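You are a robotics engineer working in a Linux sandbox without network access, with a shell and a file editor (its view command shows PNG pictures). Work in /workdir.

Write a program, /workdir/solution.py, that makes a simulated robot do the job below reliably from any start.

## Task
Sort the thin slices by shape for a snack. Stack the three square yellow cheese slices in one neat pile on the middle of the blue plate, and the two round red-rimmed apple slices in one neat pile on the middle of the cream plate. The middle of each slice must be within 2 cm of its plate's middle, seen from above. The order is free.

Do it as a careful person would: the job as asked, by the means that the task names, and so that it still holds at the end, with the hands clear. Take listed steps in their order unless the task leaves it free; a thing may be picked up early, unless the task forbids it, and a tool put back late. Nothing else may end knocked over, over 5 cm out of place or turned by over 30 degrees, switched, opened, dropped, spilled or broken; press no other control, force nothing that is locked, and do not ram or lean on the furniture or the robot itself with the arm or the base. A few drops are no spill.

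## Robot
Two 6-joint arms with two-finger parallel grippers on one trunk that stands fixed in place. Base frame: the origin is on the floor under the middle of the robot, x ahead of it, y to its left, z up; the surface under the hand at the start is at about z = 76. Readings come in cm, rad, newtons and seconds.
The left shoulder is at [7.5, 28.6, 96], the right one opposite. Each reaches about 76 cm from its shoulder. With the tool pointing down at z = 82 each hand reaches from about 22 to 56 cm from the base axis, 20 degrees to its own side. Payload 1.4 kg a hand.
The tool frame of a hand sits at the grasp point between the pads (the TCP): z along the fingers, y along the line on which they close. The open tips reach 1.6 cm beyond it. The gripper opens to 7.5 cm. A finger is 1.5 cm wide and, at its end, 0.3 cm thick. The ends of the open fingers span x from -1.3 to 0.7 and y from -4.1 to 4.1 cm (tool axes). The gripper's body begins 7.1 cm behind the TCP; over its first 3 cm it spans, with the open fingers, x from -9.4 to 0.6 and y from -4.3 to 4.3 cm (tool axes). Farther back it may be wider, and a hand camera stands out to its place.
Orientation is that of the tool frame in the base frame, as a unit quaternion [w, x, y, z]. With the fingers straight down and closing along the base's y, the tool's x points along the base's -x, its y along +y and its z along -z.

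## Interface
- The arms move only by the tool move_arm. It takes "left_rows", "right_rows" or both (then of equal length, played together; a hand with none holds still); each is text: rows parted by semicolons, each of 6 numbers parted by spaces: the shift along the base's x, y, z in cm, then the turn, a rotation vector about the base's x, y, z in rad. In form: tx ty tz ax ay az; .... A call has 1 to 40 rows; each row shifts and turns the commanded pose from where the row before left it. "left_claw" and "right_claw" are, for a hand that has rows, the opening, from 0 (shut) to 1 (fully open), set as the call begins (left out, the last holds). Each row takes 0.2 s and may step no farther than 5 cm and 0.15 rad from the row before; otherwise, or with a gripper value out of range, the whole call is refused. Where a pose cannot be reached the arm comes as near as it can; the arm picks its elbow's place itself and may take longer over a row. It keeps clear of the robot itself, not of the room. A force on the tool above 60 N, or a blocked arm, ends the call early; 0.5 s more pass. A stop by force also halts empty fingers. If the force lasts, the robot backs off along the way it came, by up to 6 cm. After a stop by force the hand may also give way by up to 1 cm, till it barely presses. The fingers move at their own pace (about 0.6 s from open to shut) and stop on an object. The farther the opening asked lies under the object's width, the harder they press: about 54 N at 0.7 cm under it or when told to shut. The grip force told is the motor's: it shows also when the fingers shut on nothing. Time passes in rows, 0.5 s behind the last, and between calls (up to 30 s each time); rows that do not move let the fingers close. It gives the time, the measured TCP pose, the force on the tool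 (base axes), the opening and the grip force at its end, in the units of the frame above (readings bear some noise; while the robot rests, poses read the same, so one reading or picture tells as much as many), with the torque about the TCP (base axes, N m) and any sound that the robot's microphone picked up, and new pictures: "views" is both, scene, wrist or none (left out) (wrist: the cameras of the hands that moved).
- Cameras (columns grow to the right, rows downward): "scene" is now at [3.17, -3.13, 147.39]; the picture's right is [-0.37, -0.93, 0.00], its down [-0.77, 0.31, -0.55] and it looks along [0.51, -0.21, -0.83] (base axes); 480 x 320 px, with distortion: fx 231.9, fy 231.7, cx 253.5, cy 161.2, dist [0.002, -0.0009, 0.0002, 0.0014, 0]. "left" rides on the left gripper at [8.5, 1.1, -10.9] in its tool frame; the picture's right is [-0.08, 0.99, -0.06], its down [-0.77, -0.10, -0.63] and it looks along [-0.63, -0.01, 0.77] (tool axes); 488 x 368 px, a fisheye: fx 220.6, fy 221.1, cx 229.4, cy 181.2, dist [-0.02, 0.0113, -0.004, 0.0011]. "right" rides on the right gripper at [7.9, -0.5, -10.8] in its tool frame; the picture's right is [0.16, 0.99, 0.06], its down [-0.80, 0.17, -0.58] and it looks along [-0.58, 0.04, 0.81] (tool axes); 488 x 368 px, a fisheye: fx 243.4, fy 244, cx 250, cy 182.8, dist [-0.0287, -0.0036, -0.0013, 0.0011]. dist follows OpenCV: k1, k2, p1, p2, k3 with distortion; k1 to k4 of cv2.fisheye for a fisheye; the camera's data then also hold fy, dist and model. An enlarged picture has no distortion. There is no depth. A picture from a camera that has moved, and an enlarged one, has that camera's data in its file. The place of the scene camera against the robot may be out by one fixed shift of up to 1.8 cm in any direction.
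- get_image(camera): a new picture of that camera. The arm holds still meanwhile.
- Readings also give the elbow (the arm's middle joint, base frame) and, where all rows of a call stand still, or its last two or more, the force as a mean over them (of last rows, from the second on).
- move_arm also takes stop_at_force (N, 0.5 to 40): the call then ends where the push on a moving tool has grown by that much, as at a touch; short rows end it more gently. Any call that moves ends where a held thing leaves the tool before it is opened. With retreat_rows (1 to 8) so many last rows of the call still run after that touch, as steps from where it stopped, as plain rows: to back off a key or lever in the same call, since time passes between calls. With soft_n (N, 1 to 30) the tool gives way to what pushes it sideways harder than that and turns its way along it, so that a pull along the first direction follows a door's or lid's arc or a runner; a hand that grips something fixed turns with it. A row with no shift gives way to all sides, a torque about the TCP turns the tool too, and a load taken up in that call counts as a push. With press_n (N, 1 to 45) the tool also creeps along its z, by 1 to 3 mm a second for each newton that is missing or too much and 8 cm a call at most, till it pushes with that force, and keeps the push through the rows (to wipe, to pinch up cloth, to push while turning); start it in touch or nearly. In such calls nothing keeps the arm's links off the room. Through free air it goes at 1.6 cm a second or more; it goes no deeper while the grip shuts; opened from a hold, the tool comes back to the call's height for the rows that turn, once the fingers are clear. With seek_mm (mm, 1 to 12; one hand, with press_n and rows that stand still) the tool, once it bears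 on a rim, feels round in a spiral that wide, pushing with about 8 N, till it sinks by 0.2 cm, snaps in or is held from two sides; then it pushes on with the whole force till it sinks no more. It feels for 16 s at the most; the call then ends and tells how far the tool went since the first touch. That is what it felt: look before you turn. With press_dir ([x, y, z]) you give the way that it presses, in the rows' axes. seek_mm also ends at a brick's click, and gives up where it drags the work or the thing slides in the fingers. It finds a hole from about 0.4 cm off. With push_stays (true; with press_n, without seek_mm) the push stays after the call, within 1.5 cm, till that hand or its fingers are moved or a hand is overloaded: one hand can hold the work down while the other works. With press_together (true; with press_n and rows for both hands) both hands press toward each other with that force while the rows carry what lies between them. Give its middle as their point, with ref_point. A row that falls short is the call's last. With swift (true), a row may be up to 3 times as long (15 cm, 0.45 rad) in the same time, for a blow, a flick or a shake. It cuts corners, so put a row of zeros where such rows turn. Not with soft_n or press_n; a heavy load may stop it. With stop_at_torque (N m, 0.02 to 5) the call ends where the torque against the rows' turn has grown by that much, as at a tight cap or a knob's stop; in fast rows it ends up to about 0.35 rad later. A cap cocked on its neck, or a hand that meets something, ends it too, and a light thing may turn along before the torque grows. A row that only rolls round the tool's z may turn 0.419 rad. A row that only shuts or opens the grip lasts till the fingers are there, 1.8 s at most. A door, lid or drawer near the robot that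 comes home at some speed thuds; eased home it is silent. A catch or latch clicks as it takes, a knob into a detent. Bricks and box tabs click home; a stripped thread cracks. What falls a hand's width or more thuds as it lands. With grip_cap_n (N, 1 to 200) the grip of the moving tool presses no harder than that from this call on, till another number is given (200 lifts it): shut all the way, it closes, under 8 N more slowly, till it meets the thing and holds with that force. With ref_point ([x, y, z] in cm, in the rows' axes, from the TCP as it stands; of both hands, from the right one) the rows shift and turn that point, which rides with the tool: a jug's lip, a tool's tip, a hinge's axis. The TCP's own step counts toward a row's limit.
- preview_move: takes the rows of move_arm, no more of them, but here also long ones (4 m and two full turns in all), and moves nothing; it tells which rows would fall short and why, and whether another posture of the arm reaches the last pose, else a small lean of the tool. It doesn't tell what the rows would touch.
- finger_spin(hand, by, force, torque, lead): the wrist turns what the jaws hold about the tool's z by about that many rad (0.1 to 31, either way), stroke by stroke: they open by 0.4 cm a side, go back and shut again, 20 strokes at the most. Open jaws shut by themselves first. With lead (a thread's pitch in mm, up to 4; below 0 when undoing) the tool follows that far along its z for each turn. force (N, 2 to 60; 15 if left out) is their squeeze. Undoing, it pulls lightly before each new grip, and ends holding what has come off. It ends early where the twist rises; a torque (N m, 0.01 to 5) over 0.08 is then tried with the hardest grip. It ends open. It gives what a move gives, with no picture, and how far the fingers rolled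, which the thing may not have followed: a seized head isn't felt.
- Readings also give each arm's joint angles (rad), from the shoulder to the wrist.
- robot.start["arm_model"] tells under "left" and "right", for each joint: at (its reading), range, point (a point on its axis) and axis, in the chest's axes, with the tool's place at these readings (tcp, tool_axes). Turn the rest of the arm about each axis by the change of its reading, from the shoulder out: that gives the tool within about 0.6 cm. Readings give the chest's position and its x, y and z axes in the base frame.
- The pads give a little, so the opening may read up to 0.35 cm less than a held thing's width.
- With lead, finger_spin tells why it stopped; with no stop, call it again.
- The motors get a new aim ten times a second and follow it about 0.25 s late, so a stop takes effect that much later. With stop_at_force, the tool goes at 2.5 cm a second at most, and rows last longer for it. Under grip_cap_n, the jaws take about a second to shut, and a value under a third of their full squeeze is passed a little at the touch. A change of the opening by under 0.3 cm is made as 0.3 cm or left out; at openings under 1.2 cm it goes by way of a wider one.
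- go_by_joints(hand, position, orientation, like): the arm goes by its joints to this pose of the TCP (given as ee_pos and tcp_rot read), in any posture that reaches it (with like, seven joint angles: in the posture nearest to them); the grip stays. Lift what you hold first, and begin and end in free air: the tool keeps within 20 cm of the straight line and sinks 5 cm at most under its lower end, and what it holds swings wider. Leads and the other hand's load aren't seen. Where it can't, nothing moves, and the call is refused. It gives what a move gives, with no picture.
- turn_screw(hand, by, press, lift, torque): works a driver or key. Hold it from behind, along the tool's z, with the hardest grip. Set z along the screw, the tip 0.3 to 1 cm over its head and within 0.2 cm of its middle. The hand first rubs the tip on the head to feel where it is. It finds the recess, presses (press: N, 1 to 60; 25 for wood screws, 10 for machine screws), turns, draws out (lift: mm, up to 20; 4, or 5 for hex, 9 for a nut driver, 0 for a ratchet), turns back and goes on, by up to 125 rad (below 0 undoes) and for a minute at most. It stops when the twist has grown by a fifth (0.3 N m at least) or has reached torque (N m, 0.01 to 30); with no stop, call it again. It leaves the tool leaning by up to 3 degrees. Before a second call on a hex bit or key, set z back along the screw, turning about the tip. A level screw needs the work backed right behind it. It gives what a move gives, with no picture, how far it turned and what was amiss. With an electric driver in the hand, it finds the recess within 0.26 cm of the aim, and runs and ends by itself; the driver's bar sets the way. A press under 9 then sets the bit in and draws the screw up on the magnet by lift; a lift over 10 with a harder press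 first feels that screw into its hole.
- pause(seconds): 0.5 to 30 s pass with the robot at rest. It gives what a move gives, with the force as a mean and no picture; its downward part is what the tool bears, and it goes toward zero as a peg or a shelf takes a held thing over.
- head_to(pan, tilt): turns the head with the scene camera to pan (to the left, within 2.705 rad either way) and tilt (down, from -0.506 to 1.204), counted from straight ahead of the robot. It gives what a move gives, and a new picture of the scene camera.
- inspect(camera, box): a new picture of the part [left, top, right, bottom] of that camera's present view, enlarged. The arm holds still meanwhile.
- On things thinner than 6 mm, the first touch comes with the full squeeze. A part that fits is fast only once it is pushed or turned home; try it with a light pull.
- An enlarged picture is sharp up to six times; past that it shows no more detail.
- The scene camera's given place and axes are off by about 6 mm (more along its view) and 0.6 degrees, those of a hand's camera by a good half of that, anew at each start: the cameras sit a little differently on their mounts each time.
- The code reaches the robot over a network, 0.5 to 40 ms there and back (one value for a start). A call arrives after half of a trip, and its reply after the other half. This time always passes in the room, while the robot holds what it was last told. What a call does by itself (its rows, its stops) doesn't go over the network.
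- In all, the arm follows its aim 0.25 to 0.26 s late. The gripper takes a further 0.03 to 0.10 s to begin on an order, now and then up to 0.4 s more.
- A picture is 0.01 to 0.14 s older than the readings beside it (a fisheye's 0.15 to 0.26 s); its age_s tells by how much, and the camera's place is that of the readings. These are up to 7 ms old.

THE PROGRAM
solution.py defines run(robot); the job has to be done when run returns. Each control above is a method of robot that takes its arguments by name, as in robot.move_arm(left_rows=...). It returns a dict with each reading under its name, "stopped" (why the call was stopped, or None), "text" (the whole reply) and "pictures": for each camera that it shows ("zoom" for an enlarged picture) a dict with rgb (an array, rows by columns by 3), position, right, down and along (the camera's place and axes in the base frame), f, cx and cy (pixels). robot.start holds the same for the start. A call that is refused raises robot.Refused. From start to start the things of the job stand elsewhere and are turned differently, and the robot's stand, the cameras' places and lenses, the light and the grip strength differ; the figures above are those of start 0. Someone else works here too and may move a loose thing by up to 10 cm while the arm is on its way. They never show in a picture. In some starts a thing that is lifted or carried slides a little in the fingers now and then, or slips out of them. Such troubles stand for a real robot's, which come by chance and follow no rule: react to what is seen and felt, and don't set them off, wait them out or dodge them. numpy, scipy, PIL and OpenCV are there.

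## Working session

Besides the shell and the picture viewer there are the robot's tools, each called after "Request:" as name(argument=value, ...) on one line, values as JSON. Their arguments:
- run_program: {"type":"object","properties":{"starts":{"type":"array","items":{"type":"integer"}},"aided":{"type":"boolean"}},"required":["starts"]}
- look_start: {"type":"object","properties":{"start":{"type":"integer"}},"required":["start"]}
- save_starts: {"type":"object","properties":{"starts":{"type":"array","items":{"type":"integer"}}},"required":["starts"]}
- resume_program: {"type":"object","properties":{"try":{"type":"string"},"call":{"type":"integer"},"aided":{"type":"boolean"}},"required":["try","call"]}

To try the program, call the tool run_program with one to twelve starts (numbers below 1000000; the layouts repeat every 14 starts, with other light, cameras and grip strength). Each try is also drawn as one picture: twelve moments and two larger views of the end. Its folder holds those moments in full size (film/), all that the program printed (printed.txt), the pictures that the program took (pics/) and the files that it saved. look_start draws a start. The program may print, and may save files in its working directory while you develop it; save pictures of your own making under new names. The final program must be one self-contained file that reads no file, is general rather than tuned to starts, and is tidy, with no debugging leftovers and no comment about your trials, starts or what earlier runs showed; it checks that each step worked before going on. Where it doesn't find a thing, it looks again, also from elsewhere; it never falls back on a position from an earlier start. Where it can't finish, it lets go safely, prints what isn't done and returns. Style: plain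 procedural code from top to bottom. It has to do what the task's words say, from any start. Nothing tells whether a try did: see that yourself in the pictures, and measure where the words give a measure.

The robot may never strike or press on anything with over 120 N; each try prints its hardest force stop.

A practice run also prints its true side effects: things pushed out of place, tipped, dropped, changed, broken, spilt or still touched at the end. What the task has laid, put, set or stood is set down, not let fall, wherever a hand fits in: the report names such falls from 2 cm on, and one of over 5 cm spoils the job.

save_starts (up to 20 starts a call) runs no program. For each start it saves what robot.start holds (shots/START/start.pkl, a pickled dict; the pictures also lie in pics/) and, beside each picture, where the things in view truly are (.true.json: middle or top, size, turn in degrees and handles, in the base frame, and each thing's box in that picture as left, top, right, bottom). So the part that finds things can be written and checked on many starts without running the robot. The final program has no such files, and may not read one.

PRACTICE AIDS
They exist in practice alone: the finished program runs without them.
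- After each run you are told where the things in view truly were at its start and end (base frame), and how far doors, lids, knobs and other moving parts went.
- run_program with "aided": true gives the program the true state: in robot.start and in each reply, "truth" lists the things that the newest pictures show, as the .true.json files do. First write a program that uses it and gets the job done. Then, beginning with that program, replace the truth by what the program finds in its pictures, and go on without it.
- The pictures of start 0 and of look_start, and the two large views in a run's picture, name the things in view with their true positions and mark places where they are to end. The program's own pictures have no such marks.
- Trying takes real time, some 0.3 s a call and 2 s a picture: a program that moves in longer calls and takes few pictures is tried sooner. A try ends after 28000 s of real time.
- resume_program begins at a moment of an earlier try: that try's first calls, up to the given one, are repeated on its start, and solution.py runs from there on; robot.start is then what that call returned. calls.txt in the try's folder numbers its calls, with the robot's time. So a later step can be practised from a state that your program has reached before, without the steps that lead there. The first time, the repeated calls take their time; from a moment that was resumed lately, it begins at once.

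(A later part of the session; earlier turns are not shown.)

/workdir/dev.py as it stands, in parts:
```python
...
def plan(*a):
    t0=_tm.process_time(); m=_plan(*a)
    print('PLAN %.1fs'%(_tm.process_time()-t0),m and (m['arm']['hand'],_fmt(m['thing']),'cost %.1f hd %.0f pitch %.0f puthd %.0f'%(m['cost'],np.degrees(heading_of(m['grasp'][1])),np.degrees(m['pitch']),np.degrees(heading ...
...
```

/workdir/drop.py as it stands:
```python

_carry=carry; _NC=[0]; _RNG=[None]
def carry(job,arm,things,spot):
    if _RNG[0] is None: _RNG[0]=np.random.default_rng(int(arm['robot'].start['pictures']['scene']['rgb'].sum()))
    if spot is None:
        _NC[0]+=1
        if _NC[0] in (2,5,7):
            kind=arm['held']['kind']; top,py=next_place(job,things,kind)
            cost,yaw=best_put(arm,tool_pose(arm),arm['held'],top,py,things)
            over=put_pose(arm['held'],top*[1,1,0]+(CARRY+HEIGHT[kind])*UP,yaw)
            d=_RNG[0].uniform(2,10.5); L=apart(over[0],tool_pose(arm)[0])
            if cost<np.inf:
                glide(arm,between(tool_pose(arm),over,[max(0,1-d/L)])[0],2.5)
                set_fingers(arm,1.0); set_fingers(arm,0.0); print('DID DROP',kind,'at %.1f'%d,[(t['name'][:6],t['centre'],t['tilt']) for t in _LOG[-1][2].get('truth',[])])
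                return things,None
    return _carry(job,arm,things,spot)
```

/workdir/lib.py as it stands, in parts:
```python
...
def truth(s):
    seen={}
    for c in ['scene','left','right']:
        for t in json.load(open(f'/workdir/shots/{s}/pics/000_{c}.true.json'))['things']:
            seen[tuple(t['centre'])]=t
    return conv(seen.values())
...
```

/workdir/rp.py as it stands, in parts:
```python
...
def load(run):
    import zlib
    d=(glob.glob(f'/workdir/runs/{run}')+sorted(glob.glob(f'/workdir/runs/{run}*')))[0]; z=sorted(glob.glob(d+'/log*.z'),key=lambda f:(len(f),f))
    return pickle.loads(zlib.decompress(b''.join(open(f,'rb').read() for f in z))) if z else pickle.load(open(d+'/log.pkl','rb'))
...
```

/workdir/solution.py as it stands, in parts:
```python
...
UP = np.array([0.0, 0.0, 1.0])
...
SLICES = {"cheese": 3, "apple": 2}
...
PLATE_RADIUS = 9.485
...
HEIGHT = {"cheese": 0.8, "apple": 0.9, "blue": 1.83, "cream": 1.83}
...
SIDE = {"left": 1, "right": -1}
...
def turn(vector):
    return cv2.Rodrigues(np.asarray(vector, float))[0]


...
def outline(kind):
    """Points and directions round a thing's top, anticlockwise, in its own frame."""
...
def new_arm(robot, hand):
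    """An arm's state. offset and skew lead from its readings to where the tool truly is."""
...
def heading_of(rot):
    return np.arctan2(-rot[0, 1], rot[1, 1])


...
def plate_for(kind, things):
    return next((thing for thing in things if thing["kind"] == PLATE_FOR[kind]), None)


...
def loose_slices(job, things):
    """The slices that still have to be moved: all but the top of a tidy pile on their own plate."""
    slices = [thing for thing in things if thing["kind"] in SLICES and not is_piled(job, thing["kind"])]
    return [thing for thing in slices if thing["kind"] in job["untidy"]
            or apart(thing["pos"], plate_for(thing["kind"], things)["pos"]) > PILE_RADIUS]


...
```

```bash
cd /workdir && cat lib.py && cat > tplan2.py <<'EOF'
from lib import *
import sys,time,lib
from multiprocessing import Pool
class R:
    def __init__(s,st): s.start=st
    def preview_move(s,**k): return {'text':'every row is in reach'}
def sim(a):
    s,seed=a
    st=pickle.load(open(f'shots/{s}/start.pkl','rb')); arms=[new_arm(R(st),h) for h in SIDE]
    things=truth(s)
    for t in things: t['pos'][2]=HEIGHT[t['kind']]; t['fresh']=True; t['range']=15
    rng=np.random.default_rng(seed*100+s)
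    sl=[t for t in things if t['kind'] in SLICES]
    t=sl[rng.integers(len(sl))]; pl=plate_for(t['kind'],things)
    job={"arms": arms, "count": dict.fromkeys(SLICES, 0), "untidy": set(), "unsure": set(), "table": [], "yaw": {}}
    for thing in things: job["table"] += list((thing["pos"] + outline(thing["kind"])[0][::8] @ thing["rot"].T)[:, :2])
    d=(t['pos']-pl['pos'])*[1,1,0]; d/=np.linalg.norm(d); d=turn(rng.normal()*0.3*UP)@d
    r=rng.uniform(3,12)
    hinge=np.cross(d,UP)
    yaw=turn(rng.uniform(0,3.14)*UP)
    # rest pose by search over slope
    pts=outline(t['kind'])[0]*(1.09 if t['kind']=='apple' else 1)
    pts=np.vstack([pts*f for f in (1,.8,.6,.4,.2)])-HEIGHT[t['kind']]*UP
    best=None
    for sl_ in np.radians(np.arange(-35,35,1)):
        rot=turn(sl_*hinge)@yaw
        P=pl['pos']*[1,1,0]+r*d+pts@rot.T
        rr=np.hypot(*(P-pl['pos'])[:,:2].T)
        g=np.where(rr<PLATE_RADIUS,np.interp(rr,[5.2,6.9,PLATE_RADIUS],[0.45,1.45,1.85]),0)
        z=np.max(g-P[:,2]); c=z-0.4*rot[2,2]
        if best is None or c<best[0]: best=(c,z,rot,sl_)
    t['pos']=pl['pos']*[1,1,0]+r*d+best[1]*UP; t['rot']=best[2]
    ch=[o for o in loose_slices(job,things) if o is t]
    if not ch: job['untidy'].add(t['kind'])
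    m=plan(job,things,[t],arms)
    o='%d %s r%.1f tilt %.0f z %.1f at %s | '%(s,t['kind'],r,np.degrees(best[3]),best[1],t['pos'][:2])
    if m is None: return o+'STUCK'
    return o+'%s%s p%.0f h%.0f c%.1f'%(m['arm']['hand'][0],'*' if m['spot'] is not None else '',np.degrees(m['pitch']),np.degrees(heading_of(m['grasp'][1])),m['cost']+30)
if __name__=='__main__':
    with Pool(2) as p:
        for r in p.imap(sim,[(s,seed) for seed in range(int(sys.argv[1]),int(sys.argv[2])) for s in range(14)]): print(r)
EOF
cat src/*.py dev.py drop.py > solution.py; OMP_NUM_THREADS=1 timeout 550 python3 tplan2.py 1 7
```

```text
import glob
for f in sorted(glob.glob('/workdir/src/*.py')): exec(compile(open(f).read(),f,'exec'))
import pickle,json
np.set_printoptions(precision=2,suppress=True,linewidth=220)
def truth(s):
    seen={}
    for c in ['scene','left','right']:
        for t in json.load(open(f'/workdir/shots/{s}/pics/000_{c}.true.json'))['things']:
            seen[tuple(t['centre'])]=t
    return conv(seen.values())
def conv(ts):
    out=[]; ts=list(ts)
    pl=sorted([t for t in ts if 'plate' in t['name']],key=lambda t:-t['centre'][1])
    for t in ts:
        k='cheese' if 'cheese' in t['name'] else 'apple' if 'apple' in t['name'] else ('blue' if t is pl[0] else 'cream')
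        out.append(dict(kind=k,pos=np.array([*t['centre'][:2],t['foot_top_z'][1]]),rot=turn(np.radians(t['yaw'])*UP)))
    return out
def draw(cam,things,k=2,col=(0,255,0),im=None):
    if im is None: im=cv2.resize(cam['rgb'][:,:,::-1],None,fx=k,fy=k,interpolation=cv2.INTER_CUBIC)
    for t in things:
        P=t['pos']+outline(t['kind'])[0]@t['rot'].T
        for p in project(cam,P): cv2.circle(im,tuple(np.round((p+.5)*k-.5).astype(int).tolist()),1,col,-1)
    return im
def tool(r,h):
    q=r[h+'_tcp_rot']; return np.array(r[h+'_ee_pos'],float),Rotation.from_quat([*q[1:],q[0]]).as_matrix()
0 apple r5.6 tilt 15 z 2.2 at [ 45.51 -16.06] | r* p10 h22 c3.7
1 cheese r10.1 tilt -28 z 2.4 at [37.26 15.53] | l* p-10 h-70 c4.2
2 cheese r10.4 tilt -23 z 2.3 at [52.11 -5.04] | STUCK
3 cheese r4.6 tilt 12 z 2.0 at [47.5  11.64] | l* p25 h-25 c10.3
4 apple r4.9 tilt 13 z 2.1 at [48.64 -2.57] | r* p25 h37 c5.2
5 cheese r3.9 tilt 9 z 1.8 at [52.52 13.41] | l* p20 h2 c5.4
6 cheese r4.1 tilt 11 z 1.8 at [47.26  5.33] | l* p15 h-6 c3.9
7 cheese r7.5 tilt 8 z 2.5 at [55.88 24.09] | l* p25 h42 c5.9
8 cheese r4.1 tilt 12 z 1.8 at [46.22 15.51] | l* p15 h-27 c3.9
9 cheese r9.8 tilt -15 z 2.6 at [53.55  8.05] | r* p30 h61 c9.5
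10 cheese r9.4 tilt -3 z 2.6 at [48.31  0.69] | l* p20 h0 c5.4
11 cheese r7.6 tilt 8 z 2.5 at [52.16  6.76] | l* p25 h-62 c5.5
12 cheese r10.2 tilt -26 z 2.4 at [50.74  9.43] | l* p15 h0 c5.9
13 cheese r4.3 tilt 12 z 1.9 at [43.8   5.37] | l* p10 h-71 c3.8
0 cheese r3.3 tilt 8 z 1.8 at [46.67  7.65] | l* p15 h-58 c4.5
1 cheese r7.4 tilt 8 z 2.4 at [39.72 11.72] | l* p0 h-73 c3.9
2 cheese r10.3 tilt -30 z 2.3 at [44.22 13.19] | l* p5 h-55 c4.1
3 cheese r3.8 tilt 10 z 1.8 at [47.52 13.  ] | l* p15 h-48 c3.9
4 apple r8.6 tilt 6 z 2.7 at [45.85 -0.13] | r* p20 h40 c4.8
5 cheese r10.4 tilt -25 z 2.3 at [54.92  5.89] | r* p30 h37 c5.3
6 cheese r12.0 tilt -19 z 1.8 at [43.86 -1.82] | l* p25 h-33 c6.8
7 cheese r11.0 tilt -23 z 2.1 at [53.57 26.77] | l* p10 h12 c4.4
8 apple r4.9 tilt 13 z 2.1 at [48.36 -8.  ] | r* p20 h23 c4.4
9 apple r9.2 tilt 1 z 2.7 at [46.71  3.19] | l* p15 h-43 c4.7
10 cheese r6.7 tilt 9 z 2.3 at [48.17  5.94] | l* p20 h-69 c5.1
11 cheese r4.9 tilt 12 z 2.0 at [53.39 14.74] | l* p30 h25 c6.4
12 cheese r7.3 tilt 8 z 2.5 at [57.33  9.88] | l* p30 h-39 c7.1
13 cheese r6.6 tilt 9 z 2.3 at [41.51 11.42] | l* p10 h-19 c6.0
0 cheese r6.4 tilt 9 z 2.3 at [44.35  9.89] | l* p10 h-45 c5.3
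1 cheese r6.1 tilt 18 z 2.2 at [40.92 13.78] | l* p10 h-13 c5.5
2 apple r12.0 tilt -19 z 1.9 at [ 38.79 -12.85] | r* p0 h39 c3.3
3 cheese r10.3 tilt -29 z 2.3 at [45.51  6.1 ] | r* p5 h50 c9.2
4 apple r6.4 tilt 8 z 2.4 at [48.21 -0.5 ] | r* p25 h38 c5.0
5 cheese r7.0 tilt 8 z 2.4 at [48.23 14.92] | l* p15 h-81 c5.1
6 apple r4.3 tilt 11 z 2.0 at [ 45.72 -13.68] | r* p15 h49 c3.7
7 apple r8.9 tilt 2 z 2.7 at [43.46 -7.15] | r* p10 h42 c4.0
8 apple r10.6 tilt -26 z 2.2 at [44.17 -3.77] | l* p10 h-44 c3.8
9 cheese r11.9 tilt -18 z 1.9 at [53.45  5.94] | STUCK
10 cheese r9.0 tilt 1 z 2.6 at [46.37 11.12] | l* p10 h-57 c4.6
11 cheese r8.8 tilt 7 z 2.6 at [49.44  8.63] | l* p20 h-54 c5.0
12 cheese r8.1 tilt 7 z 2.5 at [55.64 10.21] | l* p30 h4 c7.0
13 cheese r10.0 tilt -28 z 2.4 at [40.67  0.41] | r* p0 h70 c3.4
0 apple r11.8 tilt -20 z 1.9 at [45.9  -7.74] | r* p15 h55 c3.7
1 cheese r3.5 tilt 10 z 1.7 at [45.79  9.69] | l* p10 h-26 c4.1
2 apple r5.2 tilt 14 z 2.1 at [ 48.81 -11.24] | r* p15 h27 c3.6
3 apple r5.5 tilt 16 z 2.2 at [45.91 -5.45] | r* p20 h25 c4.7
4 apple r5.7 tilt 16 z 2.3 at [47.41 -3.96] | r* p25 h39 c5.5
5 cheese r9.3 tilt 2 z 2.6 at [51.43  7.78] | l* p20 h-22 c4.6
6 apple r11.8 tilt -19 z 1.9 at [ 38.66 -11.03] | r* p0 h57 c3.4
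7 cheese r11.8 tilt -18 z 1.9 at [49.21 24.  ] | l* p5 h-2 c4.3
8 cheese r4.9 tilt 12 z 2.0 at [45.11 14.81] | l* p10 h3 c4.6
9 cheese r3.1 tilt 8 z 1.7 at [50.93 19.66] | l* p15 h-23 c4.2
10 cheese r10.7 tilt -23 z 2.2 at [44.8   3.57] | r* p5 h79 c4.2
11 cheese r12.0 tilt -17 z 1.9 at [45.56 11.19] | l* p-15 h44 c7.2
12 apple r4.5 tilt 11 z 2.0 at [ 51.65 -20.12] | r* p20 h-11 c4.4
13 cheese r3.3 tilt 9 z 1.7 at [43.93  7.65] | l* p10 h14 c4.0
0 apple r8.8 tilt 3 z 2.7 at [ 44.47 -12.18] | r* p10 h29 c3.5
1 apple r6.8 tilt 8 z 2.4 at [43.94 -8.67] | r* p10 h40 c3.8
2 cheese r10.3 tilt -29 z 2.3 at [40.69  3.72] | r* p5 h82 c3.8
3 cheese r9.3 tilt -1 z 2.6 at [41.47 14.31] | l* p5 h3 c3.6
4 apple r8.3 tilt 8 z 2.7 at [44.78 -4.1 ] | r* p15 h54 c4.7
5 apple r3.2 tilt 7 z 1.7 at [48.43 -6.68] | r* p20 h-0 c4.7
6 cheese r7.1 tilt 9 z 2.4 at [45.31  2.82] | l* p15 h-32 c3.8
7 apple r8.4 tilt 8 z 2.7 at [44.48 -2.97] | r* p15 h44 c4.3
8 cheese r11.4 tilt -21 z 2.0 at [41.34  6.24] | r* p5 h28 c3.6
9 apple r8.6 tilt 4 z 2.7 at [44.95 -5.37] | r* p15 h55 c4.6
10 cheese r4.9 tilt 13 z 2.0 at [49.89  6.91] | l* p25 h-15 c5.4
11 apple r5.5 tilt 15 z 2.2 at [52.95 -5.03] | r* p25 h26 c5.0
12 cheese r3.3 tilt 8 z 1.8 at [54.98  2.41] | l* p35 h-48 c9.4
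13 apple r7.8 tilt 8 z 2.6 at [ 41.16 -14.75] | r* p0 h58 c3.6
0 cheese r10.3 tilt -25 z 2.3 at [41.12  0.28] | r* p5 h66 c4.4
1 cheese r9.0 tilt 1 z 2.6 at [38.5   9.97] | l* p5 h-38 c3.7
2 cheese r10.4 tilt -23 z 2.3 at [42.91 11.98] | l* p5 h5 c4.1
3 cheese r4.6 tilt 13 z 1.9 at [46.57 16.76] | l* p15 h-19 c5.3
4 cheese r3.1 tilt 8 z 1.7 at [51.54 20.96] | l* p20 h-45 c4.3
5 cheese r8.4 tilt 8 z 2.6 at [46.69 15.91] | l* p15 h3 c4.8
6 apple r3.2 tilt 7 z 1.7 at [ 46.83 -13.73] | r* p10 h3 c3.7
7 apple r11.9 tilt -19 z 1.9 at [40.59 -3.92] | r* p5 h46 c3.8
8 cheese r5.1 tilt 13 z 2.1 at [46.34 10.1 ] | l* p15 h-14 c3.8
9 apple r8.3 tilt 8 z 2.7 at [45.09 -2.08] | r* p20 h39 c4.9
10 cheese r3.2 tilt 8 z 1.8 at [52.98  4.95] | l* p25 h11 c6.1
11 apple r5.9 tilt 16 z 2.3 at [48.83 -9.7 ] | r* p25 h23 c4.9
12 apple r8.8 tilt 2 z 2.7 at [ 53.35 -12.71] | r* p20 h25 c4.4
13 cheese r9.8 tilt -18 z 2.6 at [38.13  4.27] | r* p5 h83 c3.4
```

Request:
run_program(starts=[14,15,17,18], aided=true)

```text
start 14: the program ran to its end; ended at 779 s after 493 calls; force stops 0; side effects: none; picture: runs/020_start14/film.png
truly, at the start (base frame, cm): raclette cheese slice middle [34.4, 11.4, 76.4], turned 109.0 degrees; side plate middle [49.6, 6.2, 77.1], turned -176.0 degrees; raclette cheese slice middle [33.8, -5.4, 76.4], turned 169.0 degrees; raclette cheese slice middle [34.3, -24.7, 76.4], turned 157.0 degrees; apple slice middle [25.6, -3.1, 76.4], turned -177.0 degrees; side plate middle [50.5, -18.6, 77.1], turned 178.0 degrees; apple slice middle [34.0, -16.2, 76.4], turned 165.0 degrees
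truly, at the end (base frame, cm): raclette cheese slice middle [49.6, 6.4, 76.9], turned 136.0 degrees; side plate middle [49.6, 6.2, 77.1], turned -176.0 degrees; raclette cheese slice middle [49.5, 6.3, 77.7], turned 135.0 degrees; raclette cheese slice middle [49.6, 6.3, 78.5], turned 134.0 degrees; apple slice middle [50.4, -18.7, 77.8], turned 151.0 degrees; side plate middle [50.5, -18.6, 77.1], turned 178.0 degrees; apple slice middle [50.7, -18.9, 76.9], turned 167.0 degrees

start 15: the program ran to its end; ended at 992 s after 632 calls; force stops 0; side effects: none; picture: runs/020_start15/film.png
truly, at the start (base frame, cm): raclette cheese slice middle [31.2, 24.8, 75.6], turned 97.0 degrees; side plate middle [47.0, 13.0, 76.3], turned -93.0 degrees; raclette cheese slice middle [23.9, 4.4, 75.6], turned -7.0 degrees; raclette cheese slice middle [33.0, -22.1, 75.6], turned 63.0 degrees; apple slice middle [24.1, 17.1, 75.7], turned -180.0 degrees; side plate middle [50.6, -9.9, 76.3], turned -164.0 degrees; apple slice middle [29.3, -4.3, 75.7], turned 151.0 degrees
truly, at the end (base frame, cm): raclette cheese slice middle [46.9, 13.2, 76.1], turned 77.0 degrees; side plate middle [47.0, 13.0, 76.3], turned -93.0 degrees; raclette cheese slice middle [47.3, 13.2, 76.9], turned -103.0 degrees; raclette cheese slice middle [47.2, 13.1, 77.7], turned 77.0 degrees; apple slice middle [50.8, -9.9, 77.1], turned 135.0 degrees; side plate middle [50.6, -9.9, 76.3], turned -164.0 degrees; apple slice middle [50.7, -10.0, 76.2], turned 137.0 degrees

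start 17: the program ran to its end; ended at 912 s after 592 calls; force stops 0; side effects: none; picture: runs/020_start17/film.png
truly, at the start (base frame, cm): raclette cheese slice middle [36.1, 21.7, 76.1], turned -123.0 degrees; side plate middle [50.8, 14.9, 76.8], turned -162.0 degrees; raclette cheese slice middle [33.8, 2.5, 76.1], turned 176.0 degrees; raclette cheese slice middle [36.5, -18.2, 76.1], turned -168.0 degrees; apple slice middle [36.0, 9.7, 76.1], turned -14.0 degrees; side plate middle [50.1, -9.0, 76.8], turned -174.0 degrees; apple slice middle [31.2, -6.4, 76.1], turned -7.0 degrees
truly, at the end (base frame, cm): raclette cheese slice middle [51.1, 15.0, 76.6], turned -149.0 degrees; side plate middle [50.9, 14.8, 76.8], turned -161.0 degrees; raclette cheese slice middle [50.8, 14.9, 77.4], turned -149.0 degrees; raclette cheese slice middle [50.9, 14.8, 78.2], turned -149.0 degrees; apple slice middle [50.4, -9.2, 77.5], turned -14.0 degrees; side plate middle [50.1, -9.0, 76.8], turned -174.0 degrees; apple slice middle [50.0, -9.1, 76.6], turned -21.0 degrees

start 18: the program ran to its end; ended at 962 s after 588 calls; force stops 0; side effects: none; picture: runs/020_start18/film.png
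truly, at the start (base frame, cm): raclette cheese slice middle [29.9, 30.4, 76.4], turned 14.0 degrees; side plate middle [54.4, 19.8, 77.1], turned 76.0 degrees; raclette cheese slice middle [29.3, 5.0, 76.4], turned 136.0 degrees; raclette cheese slice middle [39.2, -16.2, 76.4], turned -12.0 degrees; apple slice middle [25.5, 14.7, 76.5], turned 58.0 degrees; side plate middle [53.1, -4.7, 77.1], turned -163.0 degrees; apple slice middle [33.4, -5.8, 76.5], turned -85.0 degrees
truly, at the end (base frame, cm): raclette cheese slice middle [54.4, 20.0, 77.7], turned 71.0 degrees; side plate middle [54.4, 19.8, 77.1], turned 76.0 degrees; raclette cheese slice middle [54.4, 19.9, 76.9], turned 71.0 degrees; raclette cheese slice middle [54.2, 19.8, 78.5], turned 71.0 degrees; apple slice middle [53.1, -4.6, 77.9], turned 44.0 degrees; side plate middle [53.1, -4.7, 77.1], turned -163.0 degrees; apple slice middle [53.4, -4.6, 77.0], turned -111.0 degrees
```

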